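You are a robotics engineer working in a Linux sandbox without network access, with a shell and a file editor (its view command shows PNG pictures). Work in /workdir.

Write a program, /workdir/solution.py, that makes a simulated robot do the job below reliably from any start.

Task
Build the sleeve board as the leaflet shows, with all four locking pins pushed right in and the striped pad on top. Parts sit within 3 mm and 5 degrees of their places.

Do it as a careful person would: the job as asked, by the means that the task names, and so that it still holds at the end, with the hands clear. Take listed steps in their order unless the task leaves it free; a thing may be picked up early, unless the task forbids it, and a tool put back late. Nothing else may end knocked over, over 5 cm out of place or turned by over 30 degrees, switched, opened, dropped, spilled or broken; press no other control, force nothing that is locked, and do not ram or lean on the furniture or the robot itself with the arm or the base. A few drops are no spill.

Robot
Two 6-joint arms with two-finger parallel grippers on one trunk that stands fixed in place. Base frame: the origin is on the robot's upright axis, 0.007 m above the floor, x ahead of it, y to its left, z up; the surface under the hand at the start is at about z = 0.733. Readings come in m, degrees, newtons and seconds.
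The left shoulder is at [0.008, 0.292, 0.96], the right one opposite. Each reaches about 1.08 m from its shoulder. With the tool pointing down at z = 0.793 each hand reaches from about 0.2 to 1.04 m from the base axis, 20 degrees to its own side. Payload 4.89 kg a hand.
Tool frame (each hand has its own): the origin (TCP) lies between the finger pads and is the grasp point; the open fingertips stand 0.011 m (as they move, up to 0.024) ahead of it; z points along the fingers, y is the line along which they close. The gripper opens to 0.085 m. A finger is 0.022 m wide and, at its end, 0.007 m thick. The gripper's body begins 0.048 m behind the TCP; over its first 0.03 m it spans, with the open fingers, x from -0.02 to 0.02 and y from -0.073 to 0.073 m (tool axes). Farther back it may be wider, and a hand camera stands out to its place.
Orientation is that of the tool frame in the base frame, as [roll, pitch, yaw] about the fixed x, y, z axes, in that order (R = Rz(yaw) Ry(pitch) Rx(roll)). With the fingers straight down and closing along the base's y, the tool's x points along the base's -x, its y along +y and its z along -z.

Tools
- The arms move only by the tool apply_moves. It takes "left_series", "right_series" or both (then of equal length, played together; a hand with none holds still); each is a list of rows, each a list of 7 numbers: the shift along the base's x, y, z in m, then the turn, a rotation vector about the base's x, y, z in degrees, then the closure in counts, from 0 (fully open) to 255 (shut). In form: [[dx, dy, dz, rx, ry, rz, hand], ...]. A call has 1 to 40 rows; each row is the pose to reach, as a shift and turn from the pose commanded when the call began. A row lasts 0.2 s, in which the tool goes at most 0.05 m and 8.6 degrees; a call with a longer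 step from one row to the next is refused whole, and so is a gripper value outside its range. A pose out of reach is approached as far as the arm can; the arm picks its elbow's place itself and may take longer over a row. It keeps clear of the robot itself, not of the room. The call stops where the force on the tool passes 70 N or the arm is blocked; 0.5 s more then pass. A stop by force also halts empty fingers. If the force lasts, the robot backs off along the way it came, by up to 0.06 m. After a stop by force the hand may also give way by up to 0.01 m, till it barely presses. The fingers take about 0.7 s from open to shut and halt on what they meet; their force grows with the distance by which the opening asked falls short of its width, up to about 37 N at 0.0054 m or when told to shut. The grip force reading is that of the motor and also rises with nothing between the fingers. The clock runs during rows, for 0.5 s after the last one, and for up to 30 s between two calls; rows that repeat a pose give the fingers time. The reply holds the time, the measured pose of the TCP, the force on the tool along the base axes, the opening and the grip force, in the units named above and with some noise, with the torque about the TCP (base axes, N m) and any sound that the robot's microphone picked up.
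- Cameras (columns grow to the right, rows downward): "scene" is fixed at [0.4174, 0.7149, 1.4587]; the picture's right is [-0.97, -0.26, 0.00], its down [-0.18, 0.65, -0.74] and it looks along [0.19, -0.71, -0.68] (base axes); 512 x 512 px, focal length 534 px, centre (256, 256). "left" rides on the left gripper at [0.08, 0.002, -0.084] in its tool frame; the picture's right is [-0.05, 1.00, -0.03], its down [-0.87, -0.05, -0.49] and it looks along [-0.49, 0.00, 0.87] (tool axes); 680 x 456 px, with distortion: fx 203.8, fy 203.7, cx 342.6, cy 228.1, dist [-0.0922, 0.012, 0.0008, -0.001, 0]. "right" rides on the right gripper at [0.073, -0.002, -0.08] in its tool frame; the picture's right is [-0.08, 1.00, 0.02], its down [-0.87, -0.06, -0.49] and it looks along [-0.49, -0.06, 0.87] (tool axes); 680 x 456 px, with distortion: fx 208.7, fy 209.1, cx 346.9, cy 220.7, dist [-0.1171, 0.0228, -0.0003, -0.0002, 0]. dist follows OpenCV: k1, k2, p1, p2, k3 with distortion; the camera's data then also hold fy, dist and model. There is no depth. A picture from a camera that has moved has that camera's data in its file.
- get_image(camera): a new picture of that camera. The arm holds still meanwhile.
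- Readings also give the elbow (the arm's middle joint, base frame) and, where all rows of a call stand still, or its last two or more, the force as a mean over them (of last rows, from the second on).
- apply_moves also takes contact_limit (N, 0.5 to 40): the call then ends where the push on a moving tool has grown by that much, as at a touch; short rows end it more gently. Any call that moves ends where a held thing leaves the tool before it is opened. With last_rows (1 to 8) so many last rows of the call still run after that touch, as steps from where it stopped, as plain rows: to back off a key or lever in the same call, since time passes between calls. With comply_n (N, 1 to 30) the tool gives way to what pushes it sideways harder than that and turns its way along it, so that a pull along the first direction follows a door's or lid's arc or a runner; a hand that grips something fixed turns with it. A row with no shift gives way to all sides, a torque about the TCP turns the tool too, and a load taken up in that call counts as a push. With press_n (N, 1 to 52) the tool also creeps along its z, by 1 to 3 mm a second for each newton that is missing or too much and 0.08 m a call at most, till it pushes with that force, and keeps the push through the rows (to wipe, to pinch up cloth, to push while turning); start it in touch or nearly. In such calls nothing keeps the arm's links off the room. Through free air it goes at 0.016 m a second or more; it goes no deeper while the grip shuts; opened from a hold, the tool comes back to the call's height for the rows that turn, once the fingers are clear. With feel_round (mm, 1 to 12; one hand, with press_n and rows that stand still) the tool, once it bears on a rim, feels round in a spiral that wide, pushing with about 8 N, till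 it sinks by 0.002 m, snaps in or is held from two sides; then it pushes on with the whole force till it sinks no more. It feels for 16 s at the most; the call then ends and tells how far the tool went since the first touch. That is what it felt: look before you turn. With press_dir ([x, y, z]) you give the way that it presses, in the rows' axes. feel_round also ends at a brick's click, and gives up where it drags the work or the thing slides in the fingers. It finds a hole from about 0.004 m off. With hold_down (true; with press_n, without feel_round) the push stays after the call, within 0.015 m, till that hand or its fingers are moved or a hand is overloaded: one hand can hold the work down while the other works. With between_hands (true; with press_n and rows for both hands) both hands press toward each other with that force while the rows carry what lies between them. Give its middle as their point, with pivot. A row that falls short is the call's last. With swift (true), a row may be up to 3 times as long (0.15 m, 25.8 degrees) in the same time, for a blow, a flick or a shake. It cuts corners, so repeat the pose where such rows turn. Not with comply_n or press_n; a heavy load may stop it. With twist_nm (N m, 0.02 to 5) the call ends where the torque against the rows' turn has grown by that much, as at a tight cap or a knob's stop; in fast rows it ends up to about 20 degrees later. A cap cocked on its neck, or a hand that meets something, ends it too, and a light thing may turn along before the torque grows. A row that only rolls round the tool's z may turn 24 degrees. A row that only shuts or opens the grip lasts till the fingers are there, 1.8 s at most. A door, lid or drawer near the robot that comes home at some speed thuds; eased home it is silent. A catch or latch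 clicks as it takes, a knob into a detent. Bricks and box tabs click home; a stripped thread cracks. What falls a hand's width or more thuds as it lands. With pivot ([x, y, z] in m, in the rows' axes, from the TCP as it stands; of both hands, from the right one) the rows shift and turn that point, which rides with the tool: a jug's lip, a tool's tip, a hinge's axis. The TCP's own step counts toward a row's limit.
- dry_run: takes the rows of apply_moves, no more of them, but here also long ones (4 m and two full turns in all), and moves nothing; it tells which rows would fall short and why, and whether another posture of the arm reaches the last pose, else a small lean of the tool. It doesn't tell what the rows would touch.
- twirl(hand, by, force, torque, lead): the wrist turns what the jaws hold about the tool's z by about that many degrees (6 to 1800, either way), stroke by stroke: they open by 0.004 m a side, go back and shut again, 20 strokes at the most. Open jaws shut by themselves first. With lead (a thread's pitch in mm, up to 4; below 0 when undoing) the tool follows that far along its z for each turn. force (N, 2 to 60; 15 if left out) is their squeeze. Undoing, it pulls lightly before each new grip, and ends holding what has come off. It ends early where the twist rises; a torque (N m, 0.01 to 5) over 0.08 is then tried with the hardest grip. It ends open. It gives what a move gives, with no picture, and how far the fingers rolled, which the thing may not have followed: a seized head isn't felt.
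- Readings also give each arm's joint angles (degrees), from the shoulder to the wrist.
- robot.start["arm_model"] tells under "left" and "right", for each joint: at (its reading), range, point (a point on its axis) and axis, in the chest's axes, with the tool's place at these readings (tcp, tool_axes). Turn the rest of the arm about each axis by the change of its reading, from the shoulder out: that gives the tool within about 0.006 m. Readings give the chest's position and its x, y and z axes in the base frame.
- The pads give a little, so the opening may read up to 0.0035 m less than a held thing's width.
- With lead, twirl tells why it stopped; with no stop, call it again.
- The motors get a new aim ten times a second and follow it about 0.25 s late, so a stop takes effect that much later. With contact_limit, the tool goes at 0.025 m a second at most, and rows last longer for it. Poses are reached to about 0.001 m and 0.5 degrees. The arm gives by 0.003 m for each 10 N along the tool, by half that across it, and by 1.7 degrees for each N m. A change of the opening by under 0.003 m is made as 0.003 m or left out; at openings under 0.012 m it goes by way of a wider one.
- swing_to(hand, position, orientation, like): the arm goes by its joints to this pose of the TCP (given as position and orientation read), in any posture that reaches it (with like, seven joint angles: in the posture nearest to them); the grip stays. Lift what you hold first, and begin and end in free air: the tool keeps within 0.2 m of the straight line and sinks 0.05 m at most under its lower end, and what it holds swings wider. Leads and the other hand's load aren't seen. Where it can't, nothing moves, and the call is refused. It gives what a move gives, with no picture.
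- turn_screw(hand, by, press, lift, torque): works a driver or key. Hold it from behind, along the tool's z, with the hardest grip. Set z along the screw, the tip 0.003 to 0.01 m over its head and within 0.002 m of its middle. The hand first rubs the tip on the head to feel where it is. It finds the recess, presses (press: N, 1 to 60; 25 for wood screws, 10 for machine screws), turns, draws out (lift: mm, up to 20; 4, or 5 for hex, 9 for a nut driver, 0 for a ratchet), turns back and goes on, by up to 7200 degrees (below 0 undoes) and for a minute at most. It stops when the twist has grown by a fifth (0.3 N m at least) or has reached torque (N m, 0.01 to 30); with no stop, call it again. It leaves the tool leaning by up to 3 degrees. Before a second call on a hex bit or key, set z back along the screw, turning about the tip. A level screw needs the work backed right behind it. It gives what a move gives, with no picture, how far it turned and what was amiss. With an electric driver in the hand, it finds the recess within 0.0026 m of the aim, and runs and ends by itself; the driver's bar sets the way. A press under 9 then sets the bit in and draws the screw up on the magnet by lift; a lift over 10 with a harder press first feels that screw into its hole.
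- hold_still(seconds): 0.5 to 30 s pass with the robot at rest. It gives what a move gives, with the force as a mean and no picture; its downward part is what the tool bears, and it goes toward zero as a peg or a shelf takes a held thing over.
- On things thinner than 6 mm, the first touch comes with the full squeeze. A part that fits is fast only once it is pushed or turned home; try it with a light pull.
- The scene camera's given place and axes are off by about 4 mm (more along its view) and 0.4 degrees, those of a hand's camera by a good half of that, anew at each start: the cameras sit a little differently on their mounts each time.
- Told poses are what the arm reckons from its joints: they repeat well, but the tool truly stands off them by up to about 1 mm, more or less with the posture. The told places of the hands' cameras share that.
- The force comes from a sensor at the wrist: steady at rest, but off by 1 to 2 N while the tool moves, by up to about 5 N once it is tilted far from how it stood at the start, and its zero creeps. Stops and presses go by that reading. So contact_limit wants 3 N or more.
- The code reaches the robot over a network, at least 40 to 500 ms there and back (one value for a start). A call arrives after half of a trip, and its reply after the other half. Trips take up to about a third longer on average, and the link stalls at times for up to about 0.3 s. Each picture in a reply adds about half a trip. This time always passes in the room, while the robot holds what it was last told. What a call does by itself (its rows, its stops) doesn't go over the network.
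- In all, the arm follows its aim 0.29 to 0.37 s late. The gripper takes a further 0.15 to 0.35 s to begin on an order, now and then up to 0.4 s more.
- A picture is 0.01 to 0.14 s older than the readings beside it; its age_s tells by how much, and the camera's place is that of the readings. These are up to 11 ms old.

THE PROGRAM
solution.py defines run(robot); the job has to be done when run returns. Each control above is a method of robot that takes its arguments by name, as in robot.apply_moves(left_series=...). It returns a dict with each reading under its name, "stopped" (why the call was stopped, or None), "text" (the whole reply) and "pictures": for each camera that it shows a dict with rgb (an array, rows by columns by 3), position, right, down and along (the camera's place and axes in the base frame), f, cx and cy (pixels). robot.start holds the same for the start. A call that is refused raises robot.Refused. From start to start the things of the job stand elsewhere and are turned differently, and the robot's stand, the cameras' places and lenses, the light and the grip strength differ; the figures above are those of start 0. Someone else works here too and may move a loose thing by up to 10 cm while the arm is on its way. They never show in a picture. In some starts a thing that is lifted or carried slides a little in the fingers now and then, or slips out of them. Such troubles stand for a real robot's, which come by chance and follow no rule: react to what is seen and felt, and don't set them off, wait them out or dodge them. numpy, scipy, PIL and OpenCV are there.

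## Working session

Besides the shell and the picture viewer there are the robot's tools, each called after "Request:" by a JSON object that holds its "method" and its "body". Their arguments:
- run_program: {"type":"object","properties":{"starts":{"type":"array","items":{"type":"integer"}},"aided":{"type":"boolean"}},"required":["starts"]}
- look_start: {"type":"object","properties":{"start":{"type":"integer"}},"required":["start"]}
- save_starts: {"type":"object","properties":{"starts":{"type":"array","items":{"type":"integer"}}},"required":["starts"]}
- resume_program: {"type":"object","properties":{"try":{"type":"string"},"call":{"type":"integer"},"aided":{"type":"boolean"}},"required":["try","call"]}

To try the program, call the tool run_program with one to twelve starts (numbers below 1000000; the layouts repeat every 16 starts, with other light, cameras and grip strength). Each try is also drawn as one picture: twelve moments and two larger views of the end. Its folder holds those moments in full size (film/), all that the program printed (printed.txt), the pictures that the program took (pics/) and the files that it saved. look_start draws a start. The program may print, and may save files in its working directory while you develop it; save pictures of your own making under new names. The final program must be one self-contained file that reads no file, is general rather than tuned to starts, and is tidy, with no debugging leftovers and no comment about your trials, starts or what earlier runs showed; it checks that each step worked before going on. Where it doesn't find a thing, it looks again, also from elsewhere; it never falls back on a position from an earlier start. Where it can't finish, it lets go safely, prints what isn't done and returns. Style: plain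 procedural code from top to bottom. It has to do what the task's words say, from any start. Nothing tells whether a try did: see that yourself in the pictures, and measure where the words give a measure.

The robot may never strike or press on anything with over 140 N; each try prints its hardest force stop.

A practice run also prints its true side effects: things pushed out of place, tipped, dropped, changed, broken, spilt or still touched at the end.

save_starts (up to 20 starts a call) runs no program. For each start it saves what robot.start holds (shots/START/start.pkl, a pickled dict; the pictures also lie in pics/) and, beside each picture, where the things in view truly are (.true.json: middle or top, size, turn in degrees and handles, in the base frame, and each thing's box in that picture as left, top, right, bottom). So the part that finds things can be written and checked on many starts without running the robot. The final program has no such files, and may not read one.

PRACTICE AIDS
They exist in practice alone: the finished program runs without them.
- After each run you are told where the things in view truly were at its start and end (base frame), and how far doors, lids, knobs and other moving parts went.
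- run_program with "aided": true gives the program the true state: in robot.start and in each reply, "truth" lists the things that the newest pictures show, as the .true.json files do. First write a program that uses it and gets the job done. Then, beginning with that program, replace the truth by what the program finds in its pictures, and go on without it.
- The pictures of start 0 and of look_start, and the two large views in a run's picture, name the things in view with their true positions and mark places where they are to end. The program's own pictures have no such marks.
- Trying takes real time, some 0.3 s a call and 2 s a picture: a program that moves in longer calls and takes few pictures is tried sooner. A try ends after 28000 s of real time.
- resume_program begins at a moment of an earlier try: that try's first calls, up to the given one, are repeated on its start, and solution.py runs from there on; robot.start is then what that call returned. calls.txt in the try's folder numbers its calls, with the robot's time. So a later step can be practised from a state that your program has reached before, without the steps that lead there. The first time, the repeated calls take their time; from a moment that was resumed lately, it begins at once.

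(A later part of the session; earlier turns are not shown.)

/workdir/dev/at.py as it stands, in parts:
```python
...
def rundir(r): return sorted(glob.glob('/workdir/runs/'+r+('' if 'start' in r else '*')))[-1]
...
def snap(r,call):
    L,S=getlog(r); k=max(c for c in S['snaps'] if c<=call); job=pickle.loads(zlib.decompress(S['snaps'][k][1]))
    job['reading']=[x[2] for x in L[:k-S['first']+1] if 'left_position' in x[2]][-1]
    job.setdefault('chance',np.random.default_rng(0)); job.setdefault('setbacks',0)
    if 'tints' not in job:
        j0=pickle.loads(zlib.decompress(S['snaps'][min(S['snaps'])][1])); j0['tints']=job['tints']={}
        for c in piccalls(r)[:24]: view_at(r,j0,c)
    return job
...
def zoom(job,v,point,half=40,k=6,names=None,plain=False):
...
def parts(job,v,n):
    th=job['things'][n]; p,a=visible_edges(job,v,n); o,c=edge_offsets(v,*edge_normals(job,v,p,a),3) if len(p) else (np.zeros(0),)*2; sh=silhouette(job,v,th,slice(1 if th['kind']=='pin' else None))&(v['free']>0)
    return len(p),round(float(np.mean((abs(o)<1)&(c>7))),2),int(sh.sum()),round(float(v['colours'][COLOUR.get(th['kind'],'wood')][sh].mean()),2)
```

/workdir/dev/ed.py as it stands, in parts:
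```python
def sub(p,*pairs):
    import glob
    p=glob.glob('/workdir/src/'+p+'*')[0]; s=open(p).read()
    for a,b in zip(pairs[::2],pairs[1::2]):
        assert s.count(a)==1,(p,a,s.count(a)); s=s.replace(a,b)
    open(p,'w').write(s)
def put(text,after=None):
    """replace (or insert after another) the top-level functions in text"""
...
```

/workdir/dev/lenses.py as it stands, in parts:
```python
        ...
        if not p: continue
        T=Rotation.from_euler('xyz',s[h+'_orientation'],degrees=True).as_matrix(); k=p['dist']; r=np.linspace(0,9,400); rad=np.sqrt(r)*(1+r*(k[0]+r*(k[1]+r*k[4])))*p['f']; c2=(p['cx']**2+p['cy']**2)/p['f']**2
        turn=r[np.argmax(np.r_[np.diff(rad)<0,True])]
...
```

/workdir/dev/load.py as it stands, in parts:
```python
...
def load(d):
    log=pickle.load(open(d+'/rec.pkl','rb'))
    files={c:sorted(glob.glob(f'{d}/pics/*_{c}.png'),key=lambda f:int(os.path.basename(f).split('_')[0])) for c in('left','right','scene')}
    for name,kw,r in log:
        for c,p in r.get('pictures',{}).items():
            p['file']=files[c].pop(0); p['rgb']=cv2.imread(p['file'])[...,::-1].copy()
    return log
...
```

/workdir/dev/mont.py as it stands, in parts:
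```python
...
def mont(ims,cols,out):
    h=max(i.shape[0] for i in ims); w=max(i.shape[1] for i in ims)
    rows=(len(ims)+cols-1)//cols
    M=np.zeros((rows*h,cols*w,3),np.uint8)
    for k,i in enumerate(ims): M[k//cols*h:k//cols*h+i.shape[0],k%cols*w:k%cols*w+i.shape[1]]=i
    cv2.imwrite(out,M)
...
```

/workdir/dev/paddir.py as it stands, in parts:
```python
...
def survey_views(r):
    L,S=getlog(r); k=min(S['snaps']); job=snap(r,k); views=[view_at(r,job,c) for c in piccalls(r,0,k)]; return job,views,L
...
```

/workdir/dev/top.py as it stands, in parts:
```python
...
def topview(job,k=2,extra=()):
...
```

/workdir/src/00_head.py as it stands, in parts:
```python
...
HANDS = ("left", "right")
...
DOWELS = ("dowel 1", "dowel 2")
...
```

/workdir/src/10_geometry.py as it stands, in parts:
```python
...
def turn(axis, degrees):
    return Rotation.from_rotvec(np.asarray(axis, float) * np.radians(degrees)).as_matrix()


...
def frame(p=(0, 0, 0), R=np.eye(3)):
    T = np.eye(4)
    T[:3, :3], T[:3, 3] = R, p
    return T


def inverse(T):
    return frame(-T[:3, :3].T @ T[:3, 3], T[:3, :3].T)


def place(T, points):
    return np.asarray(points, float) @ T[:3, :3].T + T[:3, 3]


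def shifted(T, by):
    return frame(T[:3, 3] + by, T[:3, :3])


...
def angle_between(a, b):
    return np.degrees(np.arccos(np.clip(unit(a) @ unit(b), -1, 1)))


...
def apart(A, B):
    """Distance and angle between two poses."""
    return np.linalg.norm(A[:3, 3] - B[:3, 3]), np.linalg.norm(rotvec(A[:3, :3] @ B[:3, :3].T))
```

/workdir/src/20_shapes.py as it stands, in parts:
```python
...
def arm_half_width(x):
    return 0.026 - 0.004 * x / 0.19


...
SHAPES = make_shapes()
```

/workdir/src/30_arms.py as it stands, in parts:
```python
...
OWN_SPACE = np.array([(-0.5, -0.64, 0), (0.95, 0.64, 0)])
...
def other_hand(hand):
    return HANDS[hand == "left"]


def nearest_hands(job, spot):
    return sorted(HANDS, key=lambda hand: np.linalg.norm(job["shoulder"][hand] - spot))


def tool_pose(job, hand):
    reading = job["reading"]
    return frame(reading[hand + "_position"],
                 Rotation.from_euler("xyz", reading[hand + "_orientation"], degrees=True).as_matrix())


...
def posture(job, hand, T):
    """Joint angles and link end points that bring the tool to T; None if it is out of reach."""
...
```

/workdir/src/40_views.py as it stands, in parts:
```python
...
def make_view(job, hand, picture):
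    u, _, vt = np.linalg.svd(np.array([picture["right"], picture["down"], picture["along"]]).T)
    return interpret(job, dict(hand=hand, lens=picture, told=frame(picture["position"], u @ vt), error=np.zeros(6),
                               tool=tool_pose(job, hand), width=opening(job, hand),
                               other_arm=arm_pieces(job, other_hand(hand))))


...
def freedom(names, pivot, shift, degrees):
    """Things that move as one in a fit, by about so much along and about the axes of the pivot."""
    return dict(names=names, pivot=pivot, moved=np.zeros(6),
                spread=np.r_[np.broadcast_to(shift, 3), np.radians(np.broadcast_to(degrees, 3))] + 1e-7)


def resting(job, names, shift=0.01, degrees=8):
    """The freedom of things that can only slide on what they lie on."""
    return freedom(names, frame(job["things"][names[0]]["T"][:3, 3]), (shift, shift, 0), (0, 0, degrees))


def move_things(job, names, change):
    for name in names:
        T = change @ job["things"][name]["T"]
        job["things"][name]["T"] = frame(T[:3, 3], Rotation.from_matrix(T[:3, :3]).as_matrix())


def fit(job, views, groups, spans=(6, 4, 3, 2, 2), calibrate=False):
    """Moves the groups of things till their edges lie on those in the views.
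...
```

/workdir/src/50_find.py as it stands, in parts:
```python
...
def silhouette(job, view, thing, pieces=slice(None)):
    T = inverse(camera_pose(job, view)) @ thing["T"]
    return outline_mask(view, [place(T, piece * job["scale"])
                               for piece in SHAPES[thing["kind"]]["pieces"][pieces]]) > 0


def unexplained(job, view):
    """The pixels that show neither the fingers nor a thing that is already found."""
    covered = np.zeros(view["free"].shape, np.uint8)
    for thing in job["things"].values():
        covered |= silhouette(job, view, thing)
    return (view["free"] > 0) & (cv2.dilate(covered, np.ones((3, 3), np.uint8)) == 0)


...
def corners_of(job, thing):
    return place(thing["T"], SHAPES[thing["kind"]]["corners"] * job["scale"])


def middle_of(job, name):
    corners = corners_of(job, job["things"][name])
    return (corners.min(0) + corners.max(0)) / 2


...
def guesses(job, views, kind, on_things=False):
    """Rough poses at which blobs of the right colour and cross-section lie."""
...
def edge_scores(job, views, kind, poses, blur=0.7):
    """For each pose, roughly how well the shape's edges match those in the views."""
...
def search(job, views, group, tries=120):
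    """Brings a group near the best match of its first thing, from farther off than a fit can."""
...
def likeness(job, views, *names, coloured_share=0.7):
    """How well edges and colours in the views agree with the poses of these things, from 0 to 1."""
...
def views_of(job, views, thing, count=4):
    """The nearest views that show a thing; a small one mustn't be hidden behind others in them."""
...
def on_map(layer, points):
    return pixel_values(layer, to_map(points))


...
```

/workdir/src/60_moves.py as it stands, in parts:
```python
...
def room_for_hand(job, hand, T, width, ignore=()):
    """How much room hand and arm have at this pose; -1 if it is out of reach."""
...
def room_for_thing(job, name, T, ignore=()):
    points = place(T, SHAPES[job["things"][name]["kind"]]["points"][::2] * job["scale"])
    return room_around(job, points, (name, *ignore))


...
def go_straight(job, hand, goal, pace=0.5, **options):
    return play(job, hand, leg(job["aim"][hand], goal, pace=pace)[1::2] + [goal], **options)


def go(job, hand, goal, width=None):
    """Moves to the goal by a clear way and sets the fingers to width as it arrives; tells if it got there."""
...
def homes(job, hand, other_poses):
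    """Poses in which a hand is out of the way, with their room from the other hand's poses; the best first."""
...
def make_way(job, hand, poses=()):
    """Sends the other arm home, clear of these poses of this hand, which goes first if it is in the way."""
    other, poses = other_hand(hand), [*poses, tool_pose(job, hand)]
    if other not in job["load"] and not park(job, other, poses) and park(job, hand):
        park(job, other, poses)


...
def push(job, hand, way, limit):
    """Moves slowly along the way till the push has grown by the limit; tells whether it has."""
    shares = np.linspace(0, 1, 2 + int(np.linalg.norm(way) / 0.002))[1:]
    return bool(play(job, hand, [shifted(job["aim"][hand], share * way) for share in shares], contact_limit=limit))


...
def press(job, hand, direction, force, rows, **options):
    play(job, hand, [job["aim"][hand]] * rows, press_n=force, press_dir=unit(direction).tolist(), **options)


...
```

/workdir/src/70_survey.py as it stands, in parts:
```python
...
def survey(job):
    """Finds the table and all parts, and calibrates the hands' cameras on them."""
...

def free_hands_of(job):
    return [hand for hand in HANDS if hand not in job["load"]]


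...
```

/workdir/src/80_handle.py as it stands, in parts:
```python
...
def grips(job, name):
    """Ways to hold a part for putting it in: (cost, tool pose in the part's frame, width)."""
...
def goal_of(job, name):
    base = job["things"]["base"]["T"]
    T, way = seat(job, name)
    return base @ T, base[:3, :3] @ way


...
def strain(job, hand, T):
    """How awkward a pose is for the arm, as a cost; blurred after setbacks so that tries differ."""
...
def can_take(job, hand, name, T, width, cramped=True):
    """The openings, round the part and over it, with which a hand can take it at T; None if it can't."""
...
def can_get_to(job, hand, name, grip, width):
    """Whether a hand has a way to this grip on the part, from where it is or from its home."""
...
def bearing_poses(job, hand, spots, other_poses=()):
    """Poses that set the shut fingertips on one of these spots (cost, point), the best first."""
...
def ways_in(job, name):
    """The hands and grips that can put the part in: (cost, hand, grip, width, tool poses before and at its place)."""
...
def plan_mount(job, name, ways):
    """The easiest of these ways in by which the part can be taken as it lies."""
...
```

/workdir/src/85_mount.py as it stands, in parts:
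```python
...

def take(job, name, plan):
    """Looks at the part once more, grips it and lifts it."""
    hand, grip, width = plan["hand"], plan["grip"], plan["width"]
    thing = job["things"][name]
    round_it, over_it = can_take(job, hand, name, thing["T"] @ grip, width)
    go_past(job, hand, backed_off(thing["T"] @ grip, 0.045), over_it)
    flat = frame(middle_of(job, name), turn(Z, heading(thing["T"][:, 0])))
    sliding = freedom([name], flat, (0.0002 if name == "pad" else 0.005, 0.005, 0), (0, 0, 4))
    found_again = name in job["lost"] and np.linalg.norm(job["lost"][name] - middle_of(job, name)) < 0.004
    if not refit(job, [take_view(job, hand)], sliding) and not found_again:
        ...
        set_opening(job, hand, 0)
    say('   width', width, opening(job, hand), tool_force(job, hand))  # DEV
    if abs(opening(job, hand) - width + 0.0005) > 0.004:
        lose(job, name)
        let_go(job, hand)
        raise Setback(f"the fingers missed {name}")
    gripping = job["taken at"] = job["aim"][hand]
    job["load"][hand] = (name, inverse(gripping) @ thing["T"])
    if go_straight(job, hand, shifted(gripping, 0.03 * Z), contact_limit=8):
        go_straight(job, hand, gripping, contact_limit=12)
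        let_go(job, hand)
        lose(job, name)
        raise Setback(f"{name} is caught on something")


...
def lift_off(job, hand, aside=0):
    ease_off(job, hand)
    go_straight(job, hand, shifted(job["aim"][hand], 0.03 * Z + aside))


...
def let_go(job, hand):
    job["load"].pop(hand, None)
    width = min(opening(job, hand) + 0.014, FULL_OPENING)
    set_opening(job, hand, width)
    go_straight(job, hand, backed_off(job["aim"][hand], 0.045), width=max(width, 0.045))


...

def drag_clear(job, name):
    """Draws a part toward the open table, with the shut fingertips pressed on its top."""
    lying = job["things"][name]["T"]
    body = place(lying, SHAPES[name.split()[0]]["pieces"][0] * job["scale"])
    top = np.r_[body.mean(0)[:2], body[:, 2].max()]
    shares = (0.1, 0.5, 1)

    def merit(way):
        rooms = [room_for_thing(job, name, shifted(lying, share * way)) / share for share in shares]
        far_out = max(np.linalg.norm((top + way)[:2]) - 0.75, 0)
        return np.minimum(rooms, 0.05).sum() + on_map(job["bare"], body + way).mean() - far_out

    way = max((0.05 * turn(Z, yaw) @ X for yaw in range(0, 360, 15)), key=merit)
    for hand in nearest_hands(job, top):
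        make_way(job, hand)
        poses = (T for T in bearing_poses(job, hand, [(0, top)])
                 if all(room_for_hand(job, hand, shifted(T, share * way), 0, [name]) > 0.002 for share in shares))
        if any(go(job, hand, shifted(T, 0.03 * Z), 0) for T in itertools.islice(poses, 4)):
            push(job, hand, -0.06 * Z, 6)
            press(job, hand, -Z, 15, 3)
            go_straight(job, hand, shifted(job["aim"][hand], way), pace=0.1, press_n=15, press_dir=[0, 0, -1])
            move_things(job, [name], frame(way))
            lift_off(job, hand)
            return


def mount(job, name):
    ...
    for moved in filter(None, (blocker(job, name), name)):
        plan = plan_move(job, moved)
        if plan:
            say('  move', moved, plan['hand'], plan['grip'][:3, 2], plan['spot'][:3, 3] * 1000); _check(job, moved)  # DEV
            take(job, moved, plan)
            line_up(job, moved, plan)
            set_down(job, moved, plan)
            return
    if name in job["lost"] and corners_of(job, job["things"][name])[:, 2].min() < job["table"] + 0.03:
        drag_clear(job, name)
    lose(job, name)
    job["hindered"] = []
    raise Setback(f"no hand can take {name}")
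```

```bash
cd /workdir/dev; export OPENBLAS_NUM_THREADS=1; cat ed.py; cat paddir.py | head -30; cat t1.py; cat load.py; cat ../runs/043_start4002/printed.txt; ls ../runs/043_start4002/pics | wc -l; head -80 ../runs/043_start4002/calls.txt | cut -c1-150 | tail -30
```

```text
def sub(p,*pairs):
    import glob
    p=glob.glob('/workdir/src/'+p+'*')[0]; s=open(p).read()
    for a,b in zip(pairs[::2],pairs[1::2]):
        assert s.count(a)==1,(p,a,s.count(a)); s=s.replace(a,b)
    open(p,'w').write(s)
def put(text,after=None):
    """replace (or insert after another) the top-level functions in text"""
    import glob,re
    for f in re.split(r'\n\n\n(?=def |@)',text.strip()):
        name=re.search(r'^def (\w+)',f,re.M)[1]
        for target,keep in ((name,False),(after,True)):
            hit=[(p,m) for p in sorted(glob.glob('/workdir/src/*.py')) for m in [re.search(r'^(@.*\n)?def %s\(.*\n(?:(?:[ ].*)?\n)*'%target,open(p).read(),re.M)] if m]
            if hit: break
        else: raise Exception('no place for '+name)
        p,m=hit[0]; s=open(p).read(); open(p,'w').write(s[:m.end() if keep else m.start()]+f+'\n\n\n'+s[m.end():]); after=name
def drop(*names):
    import glob,re
    for p in glob.glob('/workdir/src/*.py'):
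        s=open(p).read()
        for n in names: s=re.sub(r'^(@.*\n)?def %s\(.*\n(?:(?:[ ].*)?\n)*'%n,'',s,flags=re.M)
        open(p,'w').write(s)
from at import *
def survey_views(r):
    L,S=getlog(r); k=min(S['snaps']); job=snap(r,k); views=[view_at(r,job,c) for c in piccalls(r,0,k)]; return job,views,L
if __name__=='__main__':
  r=sys.argv[1]; job,views,L=survey_views(r); pad=job['things']['pad']; T0=pad['T']; close=views_of(job,views,pad,3); ims=[]
  for yaw in (0,180):
    pad['T']=T0@frame(R=turn(Z,yaw)); fit(job,close,[resting(job,['pad'])],(4,3,2))
    print(heading(pad['T'][:,0]),likeness(job,close,'pad'),sharpness(job,close,'pad'),likeness(job,views,'pad'),sharpness(job,views,'pad'))
    ims.append(np.hstack([zoom(job,v,pad['T'][:3,3],110,2,['pad']) for v in close]))
  cv2.imwrite('/tmp/pad.png',np.vstack(ims))
import sys; sys.path.insert(0,'/workdir/dev')
from load import *; from mont import mont
exec(source())
np.set_printoptions(precision=2,suppress=True,linewidth=200)
KIND={'base board':'base','arm board':'arm','striped pad':'pad','straight post':'post','knee post':'knee','locking pin':'pin','dowel':'dowel','post holder':'holder','pin rest':'rest'}
def truth_things(tr,s):
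    out={}
    for t in tr:
        k=KIND.get(t['name'])
        if not k: continue
        T=frame(t['centre'],turn(Z,t['yaw']))
        if k in('base','arm','pad','holder','rest'): T[2,3]-=t['size'][2]/2
        if k=='knee': T=T@frame(R=turn(X,90) if t['tilt']>60 else turn(Y,t['tilt']))@frame([-.036*s,0,0])
        if k=='pin': T=T@frame(R=turn(X,-90))@frame([0,0,-.04*s])
        n=k if k not in('pin','dowel') else k+str(sum(a.startswith(k) for a in out))
        out[n]=dict(kind=k,T=T)
    return out
def setup(d):
    L=load(d); job=dict(mount={h:np.zeros(6) for h in HANDS},calibrated=set(),things={},table=.74,scale=1.,table_tint={h:[] for h in HANDS}); views=[]; tr={}
    job['shoulder']={h:np.array(L[0][2]['arm_model'][h]['point'][0])+L[0][2]['chest position'] for h in HANDS}
    for n,k,r in L:
        if 'left_position' in r: job['reading']=r
        for t in r.get('truth',[]):
            if not any(a==t['name'] and np.linalg.norm(np.array(b)-t['centre'])<.01 for a,b in tr): tr[(t['name'],tuple(t['centre']))]=t
        for c,p in r.get('pictures',{}).items():
            if c!='scene': views.append(make_view(job,c,p))
    return job,views,list(tr.values())
def overlay(job,v,names=None,k=2):
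    im=cv2.resize(v['lens']['rgb'][...,::-1],None,fx=k,fy=k,interpolation=cv2.INTER_CUBIC)
    cs,_=cv2.findContours(cv2.resize(v['free'],None,fx=k,fy=k),cv2.RETR_LIST,cv2.CHAIN_APPROX_NONE); cv2.drawContours(im,cs,-1,(255,128,0),1)
    for n in names or job['things']:
        p,a=visible_edges(job,v,n)
        if len(p):
            px,nr=edge_normals(job,v,p,a); o,c=edge_offsets(v,px,nr,3)
            for q,b,cc in zip(px,o,c): im[int((q[1]+.5)*k),int((q[0]+.5)*k)]=(0,255,0) if abs(b)<1 and cc>7 else (255,0,255)
    return im[::-1,::-1].copy()
if __name__=='__main__':
  for s in (0,2,3,4,5,7,8,9):
    job,views,tr=setup(f'runs/006_start{s}')
    b=[t for t in tr if t['name']=='base board'][0]; job['scale']=s0=b['size'][0]/.38; job['table']=z0=b['foot_top_z'][0]
    job['things']=truth_things(tr,s0)
    fit(job,views,[resting(job,[n],1e-5,.01) for n in job['things']],(6,4,3,2,2),True)
    print(s,'ds',round(job['scale']/s0-1,4),'dz',round((job['table']-z0)*1000,1),job['mount']['left'][:3]*1000,job['mount']['right'][:3]*1000,*[f'{n}:{edge_support(job,views,n):.2f}' for n in job['things'] if n[-1] not in '123'])
    for h in HANDS:
        out=[]
        for n in ('base','arm','post','dowel0','pin0','holder','rest','pad','table'):
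            vals=[]
            for v in views:
                if v['hand']!=h: continue
                th=job['things'].get('base' if n=='table' else n)
                if th is None: continue
                T=inverse(camera_pose(job,v))@th['T']; m=outline_mask(v,[place(T,p*s0) for p in SHAPES[th['kind']]['pieces'][:1]])
                m=cv2.dilate(m,np.ones((21,21)))-m if n=='table' else cv2.erode(m,np.ones((3,3)))
                m=(m>0)&(v['free']>0); g=(v['redness']<-.15)&(v['blueness']<0)&(v['free']>0)
                vals.append(np.c_[v['redness'][m],v['blueness'][m],v['brightness'][m]-np.median(v['brightness'][g])])
            if vals: out.append(n[:4]+'%d,%d,%d'%tuple(np.nan_to_num(np.median(np.vstack(vals),0))*100))
        print('   ',*out)
  job['calibrated']=set(HANDS)
  for v in views: mask_fingers(job,v)
  mont([overlay(job,views[i])[:600] for i in (5,10)],1,'v/a.png')
import pickle, glob, cv2, numpy as np, os
def load(d):
    log=pickle.load(open(d+'/rec.pkl','rb'))
    files={c:sorted(glob.glob(f'{d}/pics/*_{c}.png'),key=lambda f:int(os.path.basename(f).split('_')[0])) for c in('left','right','scene')}
    for name,kw,r in log:
        for c,p in r.get('pictures',{}).items():
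            p['file']=files[c].pop(0); p['rgb']=cv2.imread(p['file'])[...,::-1].copy()
    return log
def source():
    return ''.join(open(f).read() for f in sorted(glob.glob('/workdir/src/*.py')))
dowel 1 is nowhere to be seen
dowel 1 is nowhere to be seen
dowel 1 is nowhere to be seen
dowel 1 is nowhere to be seen
dowel 1 is nowhere to be seen
dowel 1 is nowhere to be seen
dowel 1 is nowhere to be seen
dowel 1 is nowhere to be seen
the sleeve board is built
792
51 156.6 s get_image
52 159.2 s apply_moves
53 163.2 s apply_moves
54 164.8 s apply_moves
55 166.4 s apply_moves
56 166.6 s get_image
57 167.0 s get_image
58 194.2 s apply_moves
59 194.4 s get_image
60 197.0 s apply_moves
61 199.2 s apply_moves
62 201.5 s apply_moves
63 203.8 s apply_moves
64 212.4 s apply_moves
65 212.7 s get_image
66 214.9 s apply_moves
67 216.7 s apply_moves
68 218.1 s apply_moves
69 219.7 s apply_moves
70 225.3 s apply_moves
71 225.5 s get_image
72 228.3 s apply_moves
73 230.5 s apply_moves
74 232.1 s apply_moves
75 234.4 s apply_moves
76 239.5 s apply_moves
77 247.5 s apply_moves
78 252.6 s apply_moves
79 252.8 s get_image
80 253.2 s get_image
```

```bash
cd /workdir/dev; export OPENBLAS_NUM_THREADS=1; cat > /tmp/e.py <<'E'
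from ed import *
sub('85','''def take(job, name, plan):
    """Looks at the part once more, grips it and lifts it."""''','''def take(job, name, plan, way=0.03 * Z):
    """Looks at the part once more, grips it and moves it along the way."""''',
'''    if go_straight(job, hand, shifted(gripping, 0.03 * Z), contact_limit=8):''','''    if go_straight(job, hand, shifted(gripping, way), contact_limit=8):''',
'''    if name in job["lost"] and corners_of(job, job["things"][name])[:, 2].min() < job["table"] + 0.03:
        drag_clear(job, name)
''','''    lies_low = corners_of(job, job["things"][name])[:, 2].min() < job["table"] + 0.03
    towed = lies_low and name in ("arm", "pad") and tow(job, name)
    if lies_low and name in job["lost"] and not towed:
        drag_clear(job, name)
''','''f"no hand can take {name}"''','''f"no hand could lift {name} where it lay"''')
put('''def way_to_open(job, name):
    """The short way along the table that best brings a part into the open and within reach."""
    thing = job["things"][name]

    def merit(way):
        rooms = [room_for_thing(job, name, shifted(thing["T"], share * way)) / share for share in (0.1, 0.5, 1)]
        far_out = max(np.linalg.norm((middle_of(job, name) + way)[:2]) - 0.75, 0)
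        return np.minimum(rooms, 0.05).sum() + on_map(job["bare"], corners_of(job, thing) + way).mean() - far_out

    return max((0.05 * turn(Z, yaw) @ X for yaw in range(0, 360, 15)), key=merit)


def tow(job, name):
    """Slides a board toward the open table, pinched wherever along it a hand can; tells whether one could."""
    lying, way, s = job["things"][name]["T"], way_to_open(job, name), job["scale"]
    options = []
    for (cost, grip, _), x, hand in itertools.product(grips(job, name), np.arange(-0.15, 0.16, 0.02), HANDS):
        grip = shifted(grip, x * s * X)
        if posture(job, hand, lying @ grip):
            options.append((cost + 100 * abs(x) + strain(job, hand, lying @ grip), hand, grip, 2 * s * arm_half_width(x)))
    for _, hand, grip, width in sorted(options, key=lambda option: option[0]):
        if (all(can_take(job, hand, name, shifted(lying @ grip, share * way), width) for share in (0, 0.5, 1))
                and can_get_to(job, hand, name, grip, width)):
            take(job, name, dict(hand=hand, grip=grip, width=width), way + 0.002 * Z)
            let_go(job, hand)
            return True
    return False''',after='free_hands')
put('''def drag_clear(job, name):
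    """Draws a part toward the open table, with the shut fingertips pressed on its top."""
    body = place(job["things"][name]["T"], SHAPES[name.split()[0]]["pieces"][0] * job["scale"])
    top, way = np.r_[body.mean(0)[:2], body[:, 2].max()], way_to_open(job, name)
    for hand in nearest_hands(job, top):
        make_way(job, hand)
        poses = (T for T in bearing_poses(job, hand, [(0, top)])
                 if all(room_for_hand(job, hand, shifted(T, share * way), 0, [name]) > 0.002 for share in (0.1, 0.5, 1)))
        if any(go(job, hand, shifted(T, 0.03 * Z), 0) for T in itertools.islice(poses, 4)):
            push(job, hand, -0.06 * Z, 6)
            press(job, hand, -Z, 15, 3)
            go_straight(job, hand, shifted(job["aim"][hand], way), pace=0.1, press_n=15, press_dir=[0, 0, -1])
            move_things(job, [name], frame(way))
            lift_off(job, hand)
            return''')
E
python3 /tmp/e.py 2>&1 || PYTHONPATH=. python3 /tmp/e.py; awk 'length>120' ../src/*.py
cat > why2.py <<'E'
from at import *
import t1 as M, time
r=sys.argv[1]; call=int(sys.argv[2]); name='pad'
for dx in (0,.01,.02,.03,.05):
    job=snap(r,call); job['things'][name]=snap(r,call-5)['things'][name]; job['lost'].pop(name,None); job['hindered']=[]; job['setbacks']=0
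    move_things(job,[name],frame(dx*X))
    def take(job,n,p,way): T=job['things'][n]['T']@p['grip']; print(p['hand'],p['grip'][:3,3]*1000,angle_between(T[:3,2],-Z),posture(job,p['hand'],T)[0],way*1000); move_things(job,[n],frame(way*(1,1,0)))
    M.take=take; M.let_go=lambda *a:None; t=time.time()
    print(dx,tow(job,name),time.time()-t); p=plan_mount(job,name,ways_in(job,name)); print(p and (p['hand'],p['grip'][:3,2]))
E
python3 why2.py 044_start4004 261
```

```text
Traceback (most recent call last):
  File "/tmp/e.py", line 1, in <module>
    from ed import *
ModuleNotFoundError: No module named 'ed'
            say('   bear', hand, tool_force(job, hand), (tool_pose(job, hand) - T)[2, 3] * 1000, angle_between(T[:3, 2], -Z))  # DEV
            say('   brace', hand, tool_force(job, hand), (inverse(job['things']['base']['T']) @ T)[:3, 2:].T.ravel() * 100)  # DEV
        if job.get('_n') != len(REC.log): say('   at', (tool_pose(job, hand) - put)[:3, 3] @ R * 1000, 'F', tool_force(job, hand) @ R, list(REC.log[-1][1])[1:], (job['reading']['stopped'] or '').split('): ')[-1][:40])  # DEV
    say('   pushed', (tool_pose(job, hand) - T)[:3, 3] @ unit(way) * 1000 - out * 1000 - 13, tool_force(job, hand), tool_force(job, other))  # DEV
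            options.append((cost + 100 * abs(x) + strain(job, hand, lying @ grip), hand, grip, 2 * s * arm_half_width(x)))
                 if all(room_for_hand(job, hand, shifted(T, share * way), 0, [name]) > 0.002 for share in (0.1, 0.5, 1)))
            say('  move', moved, plan['hand'], plan['grip'][:3, 2], plan['spot'][:3, 3] * 1000); _check(job, moved)  # DEV
        say(job['table'], job['scale'], {h: m * 1000 for h, m in job['mount'].items()}, 'missing', set(ORDER) - set(job['things']))  # DEV
left [-161.87    0.     25.68] 14.999993624309456 [  7.42  80.3   16.25 101.45  75.81 -70.71] [-50.   0.   2.]
0 True 0.5093386173248291
('left', array([ 0.5 ,  0.  , -0.87]))
left [-163.52    0.     26.06] 19.999993624309464 [  6.04  80.86  16.29 103.32  70.94 -71.67] [-50.   0.   2.]
0.01 True 0.5355362892150879
('left', array([ 0.57,  0.  , -0.82]))
left [-165.26    0.     26.26] 24.999993624309464 [  4.7   81.95  15.48 104.73  66.02 -72.5 ] [-50.   0.   2.]
0.02 True 0.5179154872894287
None
left [-167.08    0.     26.28] 29.999993624309464 [  3.41  83.67  13.56 105.55  61.07 -73.19] [-50.   0.   2.]
0.03 True 0.5191555023193359
None
0.05 False 0.09262585639953613
None
```

```bash
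cd /workdir/dev; export OPENBLAS_NUM_THREADS=1; cat > /tmp/e.py <<'E'
from ed import *
sub('85','''    for (cost, grip, _), x, hand in itertools.product(grips(job, name), np.arange(-0.15''','''    for (_, grip, _), x, hand in itertools.product(grips(job, name), np.arange(-0.15''',
'''options.append((cost + 100 * abs(x)''','''options.append((100 * abs(x)''',
'''                 if all(room_for_hand(job, hand, shifted(T, share * way), 0, [name]) > 0.002 for share in (0.1, 0.5, 1)))''',
'''                 if all(room_for_hand(job, hand, shifted(T, t * way), 0, [name]) > 0.002 for t in (0.1, 0.5, 1)))''')
E
PYTHONPATH=. python3 /tmp/e.py; python3 why2.py 044_start4004 261
cat > dow.py <<'E'
from paddir import *
r=sys.argv[1]; job,views,L=survey_views(r)
print({n:(middle_of(job,n)*1000).round() for n in job['things'] if n in DOWELS})
for n in DOWELS: job['things'].pop(n,None)
for score,spot,lying in guesses(job,views,'dowel'):
    close=views_of(job,views,dict(kind='dowel',T=spot@lying),3); name='dowel 1'
    if len(close)<2: print('few',score,spot[:2,3]); continue
    poses=[spot@frame(R=turn(Z,y))@lying for y in range(0,360,45)]; T=poses[edge_scores(job,close,'dowel',poses,1.5).argmax()]
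    th=job['things'][name]=dict(kind='dowel',T=T); search(job,close,freedom([name],spot,(.002,.002,0),(0,0,10))); fit(job,close,[resting(job,[name])],(4,3,2))
    bs=[]
    for v in close:
        inner,outer=(ndimage.maximum_filter(silhouette(job,v,th),s) for s in (7,13)); bs.append(v['colours']['wood'][outer&~inner&unexplained(job,v)].mean())
    print('%.2f'%score,th['T'][:3,3]*1000,'up' if abs(th['T'][2,2])>.5 else 'ly','lik %.2f'%likeness(job,close,name),np.array(bs),[parts(job,v,name) for v in close])
    del job['things'][name]
E
python3 dow.py 044_start4002; ls ../runs/043_start4002/pics | head -70 | tr '\n' ' '; cat ../runs/043_start4002/pics/$(ls ../runs/043_start4002/pics | grep json | sed -n 6p)
```

```text
left [-109.11    0.     26.13] 34.99999362430947 [  6.01  80.13  23.57 115.43  56.79 -69.22] [-50.   0.   2.]
0 True 0.5586497783660889
('left', array([ 0.5 ,  0.  , -0.87]))
left [-129.06    0.     26.13] 34.99999362430947 [  4.73  80.34  22.91 114.16  56.54 -70.73] [-50.   0.   2.]
0.01 True 0.42265868186950684
('left', array([ 0.57,  0.  , -0.82]))
left [-131.03    0.     25.8 ] 39.99999362430947 [  3.54  82.53  20.59 115.21  51.57 -70.98] [-50.   0.   2.]
0.02 True 0.48781299591064453
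None
left [-150.99    0.     25.8 ] 39.99999362430947 [  2.27  83.08  19.18 113.36  51.32 -72.56] [-50.   0.   2.]
0.03 True 0.4969911575317383
None
0.05 False 0.08984041213989258
None
{'dowel 1': array([ 854., -398.,  755.]), 'dowel 2': array([ 829., -361.,  755.])}
0.76 [ 855.88 -399.62  747.69] ly lik 0.48 [0. 0. 0.] [(33, 0.36, 87, 0.57), (40, 0.62, 67, 0.48), (52, 0.6, 138, 0.76)]
0.71 [ 831.46 -364.51  747.69] ly lik 0.44 [0. 0. 0.] [(42, 0.5, 94, 0.56), (53, 0.32, 134, 0.71), (42, 0.71, 70, 0.44)]
0.69 [ 854.41 -397.76  754.88] up lik 0.80 [0. 0. 0.] [(56, 0.84, 54, 0.94), (54, 0.85, 59, 0.88), (52, 0.69, 115, 0.94)]
0.67 [ 828.95 -361.46  754.88] up lik 0.78 [0. 0. 0.] [(56, 0.77, 53, 0.94), (57, 0.74, 103, 0.96), (54, 0.83, 60, 0.87)]
0.48 [891.39 788.12 754.88] up lik 0.18 [0.52 0.34 0.63] [(53, 0.21, 101, 0.69), (53, 0.26, 95, 0.02), (42, 0.19, 190, 0.77)]
000_left.json 000_left.png 000_right.json 000_right.png 000_scene.json 000_scene.png 001_left.json 001_left.png 002_right.json 002_right.png 006_right.json 006_right.png 008_right.json 008_right.png 011_right.json 011_right.png 013_right.json 013_right.png 016_right.json 016_right.png 020_left.json 020_left.png 022_left.json 022_left.png 025_left.json 025_left.png 027_left.json 027_left.png 030_left.json 030_left.png 033_left.json 033_left.png 035_left.json 035_left.png 038_left.json 038_left.png 040_left.json 040_left.png 044_right.json 044_right.png 047_right.json 047_right.png 049_right.json 049_right.png 052_right.json 052_right.png 055_left.json 055_left.png 064_right.json 064_right.png 065_left.json 065_left.png 071_left.json 071_left.png 072_right.json 072_right.png 075_left.json 075_left.png 082_left.json 082_left.png 089_left.json 089_left.png 099_right.json 099_right.png 1003_left.json 1003_left.png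 100_left.json 100_left.png 1012_right.json 1012_right.png {"position": [0.5812, -0.1117, 1.1198], "right": [-0.2156, 0.9763, -0.0172], "down": [0.8971, 0.205, 0.3913], "along": [0.3855, 0.0689, -0.9201], "f": 174.2, "cx": 334.5, "cy": 228.0, "fy": 174.4, "dist": [-0.0453, 0.0115, -0.0002, -0.0017, 0], "model": "radial", "age_s": 0.053}
```

```bash
cd /workdir/dev; export OPENBLAS_NUM_THREADS=1; cat > replay.py <<'E'
"""replays the survey of a final (harness-free) run from its pictures: replay.py RUN AIDEDRUN_OF_SAME_START"""
from top import *
import json, t1 as M
def pictures(r):
    out=[]
    for f in sorted(glob.glob(rundir(r)+'/pics/*.json'),key=lambda f:int(os.path.basename(f).split('_')[0])):
        k,c=os.path.basename(f)[:-5].split('_')
        if c in HANDS and int(k)>0: out.append((int(k),c,f))
    return out
def cam(p): u,_,vt=np.linalg.svd(np.array([p['right'],p['down'],p['along']]).T); return frame(p['position'],u@vt)
def replay(r,start):
    job=dict(robot=None,reading=dict(start),table=0.74,scale=1.0,bare=False,bounds=OWN_SPACE,things={},lost={},load={},built=["base"],secured=[],hindered=[],calibrated=set(),chance=np.random.default_rng(0),setbacks=0,mount={h:np.zeros(6) for h in HANDS},closure={h:0 for h in HANDS},shoulder={h:np.add(start["arm_model"][h]["point"][0],start["chest position"]) for h in HANDS})
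    inhand={h:inverse(tool_pose(job,h))@cam(start['pictures'][h]) for h in HANDS}; P=pictures(r); job['aim']={h:tool_pose(job,h) for h in HANDS}
    def setpose(h,T): job['reading'][h+'_position']=T[:3,3]; job['reading'][h+'_orientation']=Rotation.from_matrix(T[:3,:3]).as_euler('xyz',degrees=True); job['aim'][h]=T
    def take_view(job,h=None):
        k,c,f=P.pop(0); assert h in (c,None),(k,c,h); p=json.load(open(f)); p['rgb']=cv2.imread(f[:-4]+'png')[...,::-1].copy(); setpose(c,cam(p)@inverse(inhand[c])); v=make_view(job,c,p); v['call']=k; seen.append(v); return v
    def go(job,h,T,w=None): setpose(h,T); return True
    def look_from(job,h,poses,count=99):
        out=[]
        for T in itertools.islice(poses,30):
            if P[0][1]==h and len(out)<count and apart(cam(json.load(open(P[0][2])))@inverse(inhand[h]),T)<(.012,) and apart(cam(json.load(open(P[0][2])))@inverse(inhand[h]),T)[1]<3: out.append(take_view(job,h))
        return out
    seen=[]; M.take_view=take_view; M.go=go; M.look_from=look_from
    _find=M.find
    def find(job,views,name,fallen=False):
        ok=_find(job,views,name,fallen); print('find',name,len(views),ok and (middle_of(job,name)*1000,round(likeness(job,views,name),2))); return ok
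    M.find=find; M.survey(job); M.find=_find
    return job,seen,P,take_view
if __name__=='__main__':
    start=pickle.load(open(rundir(sys.argv[2])+'/rec.pkl','rb'))[0][2]
    job,views,P,tv=replay(sys.argv[1],start); print([p[:2] for p in P[:5]])
    pickle.dump(job,open('/tmp/job.pkl','wb')); cv2.imwrite('/tmp/top.png',topview(job))
E
cat top.py; python3 replay.py 043_start4002 044_start4002
```

```text
"""top view of a job"""
from at import *
def topview(job,k=2,extra=()):
    im=np.zeros(job['bare'].shape+(3,),np.uint8); im[job['bare']]=(90,110,90); im[...,2]=np.maximum(im[...,2],(job['clutter']>0)*np.clip(80+job['clutter']*1500,0,255))
    im=cv2.resize(im,None,fx=k,fy=k,interpolation=cv2.INTER_NEAREST)
    px=lambda p:np.rint((np.asarray(p)[...,1::-1]-AREA[0,::-1])/MAP_CELL*k+k/2).astype(np.int32)
    for n,t in job['things'].items():
        for pc in SHAPES[t['kind']]['pieces']:
            cv2.polylines(im,[cv2.convexHull(px(place(t['T'],pc*job['scale'])))],True,{'pin':(255,0,255),'base':(0,255,255),'dowel':(255,255,0)}.get(t['kind'],(255,255,255)),1)
    for n in PINS[:2]:
        g,w=goal_of(job,n); cv2.line(im,px(g[:3,3]),px(g[:3,3]-1.3*w),(0,255,0),1)
    for p in extra: cv2.circle(im,px(p),2,(255,128,0),-1)
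    return im[::-1,::-1][k*30:-k*15,k*40:-k*40].copy()
def truthjob(s):
    job,views,tr=setup(f'runs/006_start{s}'); job.update(bare=False,load={},built=['base'],lost={})
    b=[t for t in tr if t['name']=='base board'][0]; job['scale']=s0=b['size'][0]/.38; job['table']=b['foot_top_z'][0]
    job['things']={(k[:-1]+' '+str(int(k[-1])+1) if k[-1].isdigit() else k):v for k,v in truth_things(tr,s0).items()}
    for n in PINS:
        if n in job['things']: T=job['things'][n]['T']; job['things'][n]['T']=frame(T[:3,3],turn(Z,heading(T[:,2]))@turn(Y,90))
    map_table(job,views); return job,views
if __name__=='__main__':
    ims=[]
    for s in sys.argv[1:]:
        job,_=truthjob(s); pickle.dump(job,open(f'/workdir/v/job{s}.pkl','wb')); ims.append(topview(job))
    mont(ims,2,'/workdir/v/a.png')
find holder 12 (array([744.91, 373.51, 752.24]), np.float64(0.88))
find arm 12 (array([867.39, -17.51, 749.68]), np.float64(0.95))
find rest 12 (array([ 714.5 , -354.98,  749.68]), np.float64(0.76))
find post 12 (array([651.29, 239.  , 803.04]), np.float64(0.89))
find pad 20 (array([951.76,  41.06, 751.72]), np.float64(0.64))
find knee 20 (array([747.16, 569.31, 757.88]), np.float64(0.91))
find pin 1 20 (array([ 709.65, -279.71,  758.8 ]), np.float64(0.93))
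find pin 2 20 (array([ 712.81, -330.47,  758.8 ]), np.float64(0.92))
find pin 3 20 (array([ 719.15, -432.77,  758.8 ]), np.float64(0.92))
find pin 4 20 (array([ 715.72, -381.86,  758.8 ]), np.float64(0.9))
find dowel 1 20 (array([ 854.49, -397.85,  754.8 ]), np.float64(0.75))
find dowel 2 20 (array([ 828.98, -361.49,  754.8 ]), np.float64(0.78))
[(55, 'left'), (64, 'right'), (65, 'left'), (71, 'left'), (72, 'right')]
```

```bash
cd /workdir/dev; export OPENBLAS_NUM_THREADS=1; python3 - <<'E'
from replay import *
for k,c,f in pictures('043_start4002'):
    if 190<k<330: print(k,c[0],(np.array(json.load(open(f))['position'])*1000).round(),end='; ')
E
echo; grep -n -A22 ">> mount dowel 1" ../runs/044_start4002/trace.txt | cut -c1-170; cat outs.py
```

```text
203 l [782. 257. 929.]; 204 r [561. 120. 977.]; 206 r [ 568. -387.  876.]; 214 l [622. 276. 982.]; 215 r [508.  24. 935.]; 228 l [798. 173. 930.]; 229 r [578.  36. 975.]; 231 r [ 775. -406.  899.]; 239 r [ 646.   92. 1013.]; 242 l [ 684.  335. 1013.]; 243 r [ 644.   74. 1019.]; 248 l [ 684.  335. 1012.]; 249 r [ 640.   75. 1006.]; 257 l [ 684.  335. 1012.]; 258 r [ 636.   65. 1021.]; 270 l [ 866.  156. 1008.]; 272 l [544. 104. 965.]; 275 l [ 866.  157. 1008.]; 277 l [ 574.  104. 1008.]; 279 l [ 746.  231. 1003.]; 281 l [ 597.  105. 1002.]; 283 l [ 747.  -20. 1003.]; 285 l [ 590.  113. 1126.]; 287 l [ 783.  176. 1127.]; 290 l [ 775.  392. 1127.]; 292 l [ 657.  481. 1127.]; 294 l [ 509.  299. 1127.]; 297 r [ 591. -113. 1121.]; 299 r [ 784. -175. 1122.]; 301 r [ 775. -392. 1121.]; 303 r [ 657. -480. 1121.]; 305 r [ 511. -299. 1122.]; 309 l [ 647.   11. 1126.]; 311 l [ 756.   73. 1112.]; 313 l [ 813.  303. 1126.]; 315 l [ 675.  384. 1126.]; 317 l [ 576.  200. 1127.]; 320 r [ 666. -117. 1122.]; 322 r [ 827. -175. 1107.]; 324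 r [ 776. -404. 1122.]; 326 r [ 758. -455. 1122.]; 328 r [ 575. -308. 1122.]; 
111:193 >> mount dowel 1
112-193   plan right [-0.  0. -1.]
113-193    ERR dowel 1 [-1.6  0.2 -0.1] -102 0
114-195    refit dowel 1 1 [np.float64(0.75), np.float64(0.72)] [ 0.8 -0.7 -0. ] [0.  0.  0.3]
115-198    width 0.01232 0.012 [0.6 0.9 1.2]
116-202    held dowel 1 1 [40.5 40.2 28.6] [ 0.2 -0.  -2.4] [ 0.  3. -0.]
117-202    refit arm 1 [np.float64(0.95)] [-0.3  0.3  0. ] [-0. -0.  0.]
118-203    at [ 0.   0.3 17.3] F [-1.1 -0.2  1.1] ['contact_limit'] 
119-207    at [ 0.2 -0.   0.7] F [-2.5  2.2  3.3] [] 
120-209    mount dowel 1 -> None
121-209 >> secure dowel 1
122-211    refit arm 2 [np.float64(0.92)] [ 0.2 -0.3  0. ] [-0.  -0.   0.1]
123-211    out dowel 1 [53.7  0.  65.9  7.4 65.9  7.4]
124-211    ERR dowel 1 [ 1.2  0.2 -9.5] -90 3
125-214    bear right [ 1.6  1.9 50.6] -0.02954 0
126-218    secure dowel 1 -> None
127-218 >> mount dowel 2
128-218   plan right [ 0.  0. -1.]
129-220    refit dowel 2 1 [np.float64(0.7), np.float64(0.65)] [ 0.4 -0.4 -0. ] [-0.   0.  -0.2]
130-223    width 0.01232 0.012 [0.1 0.6 1.2]
131-228    held dowel 2 2 [89.7 76.6] [ 1.7  1.  -0.7] [-0.9  1.5 -0. ]
132-228    refit arm 2 [np.float64(0.95)] [ 0.2 -0.5  0. ] [ 0.   0.  -0.1]
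133-229    at [ 0.6  0.2 17.5] F [-1.1  0.4  0.8] ['contact_limit'] 
"""outs.py GLOB: replays standing_out for all secure() calls; also for the next, still absent part"""
from at import *
t1._check=lambda *a:None; last={}
def say(*a):
    if a[0]=='   out': last['r']=a[2].reshape(-1,2)
t1.say=say; R=[]
for d in sorted(glob.glob('/workdir/runs/'+sys.argv[1]+'*/snaps.pkl')):
    r=d.split('/')[-2]; L,S=getlog(r)
    if S['first']: continue
    ks=sorted(S['snaps'])
    for k,nx in zip(ks,ks[1:]+[9999]):
        tag=S['snaps'][k][0]
        if tag[0]!='secure': continue
        n=tag[1]; cs=piccalls(r,k+1,nx)[:4]
        for j,pair in enumerate((cs[:2],cs[2:])):
            if len(pair)<2: continue
            job=snap(r,k); vs=[view_at(r,job,c) for c in pair]; last.clear(); standing_out(job,vs,n)
            g,w=goal_of(job,n); c=SHAPES[n.split()[0]]['corners']; m=place(g,(c.min(0)+c.max(0))/2*job['scale'])
            ts=[t for v in vs for t in v['truth'] or () if KIND.get(t['name'])==n.split()[0] and np.linalg.norm(m-t['centre'])<.035]
            R.append((r,pair[-1],n,j,True,last.get('r'),(m-ts[0]['centre'])@unit(w)*1000 if ts else np.nan))
            if n!='pad':
                a=ORDER[ORDER.index(n)+1]; job['things'][a]=dict(kind=a.split()[0],T=goal_of(job,a)[0]); job['built'].append(a); last.clear(); standing_out(job,vs,a); R.append((r,pair[-1],a,j,False,last.get('r'),np.nan))
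pickle.dump(R,open('/tmp/outs%s.pkl'%sys.argv[2],'wb'))
```

```bash
cd /workdir/dev; export OPENBLAS_NUM_THREADS=1; cat > rp2.py <<'E'
from replay import *
M._check=lambda *a:None
r='043_start4002'; start=pickle.load(open(rundir('044_start4002')+'/rec.pkl','rb'))[0][2]
job=snap('044_start4002',209); j0=dict(job,reading=start); inhand={h:inverse(tool_pose(j0,h))@cam(start['pictures'][h]) for h in HANDS}
P={k:(c,f) for k,c,f in pictures(r)}
def setpose(h,T): job['reading']=dict(job['reading']); job['reading'][h+'_position']=T[:3,3]; job['reading'][h+'_orientation']=Rotation.from_matrix(T[:3,:3]).as_euler('xyz',degrees=True); job['reading'][h+'_width']=.085
def V(k):
    c,f=P[k]; p=json.load(open(f)); p['rgb']=cv2.imread(f[:-4]+'png')[...,::-1].copy(); setpose(c,cam(p)@inverse(inhand[c])); setpose(other_hand(c),homes(job,other_hand(c),[])[0][1]); return make_view(job,c,p)
if __name__=='__main__':
    g=goal_of(job,'dowel 1')[0][:3,3]
    mont([zoom(job,V(k),g,30,5,plain=True) for k in (239,242,243,248,249,257,258,270,272,275,277,279)],4,'/tmp/d.png')
E
python3 rp2.py; sed -n 236,282p ../runs/043_start4002/calls.txt | tr '\n' ';' | sed 's/apply_moves/m/g'
```

```text
236 638.1 s get_image;237 646.5 s m;238 646.6 s get_image;239 652.4 s m;240 652.6 s get_image;241 659.7 s m;242 659.8 s get_image;243 664.0 s m;244 664.2 s get_image;245 668.4 s m;246 668.5 s get_image;247 674.9 s m;248 675.1 s get_image;249 677.5 s m;250 677.7 s get_image;251 680.8 s m;252 681.0 s get_image;253 684.3 s m;254 684.4 s get_image;255 687.4 s m;256 687.5 s get_image;257 690.0 s m;258 693.1 s m;259 693.3 s get_image;260 695.6 s m;261 695.8 s get_image;262 698.9 s m;263 699.0 s get_image;264 702.4 s m;265 702.5 s get_image;266 705.5 s m;267 705.6 s get_image;268 737.9 s m;269 741.5 s m;270 741.6 s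 get_image;271 743.9 s m;272 744.1 s get_image;273 747.2 s m;274 747.4 s get_image;275 750.7 s m;276 750.8 s get_image;277 753.7 s m;278 753.9 s get_image;279 756.8 s m;280 760.3 s m;281 760.4 s get_image;282 762.7 s m;
```

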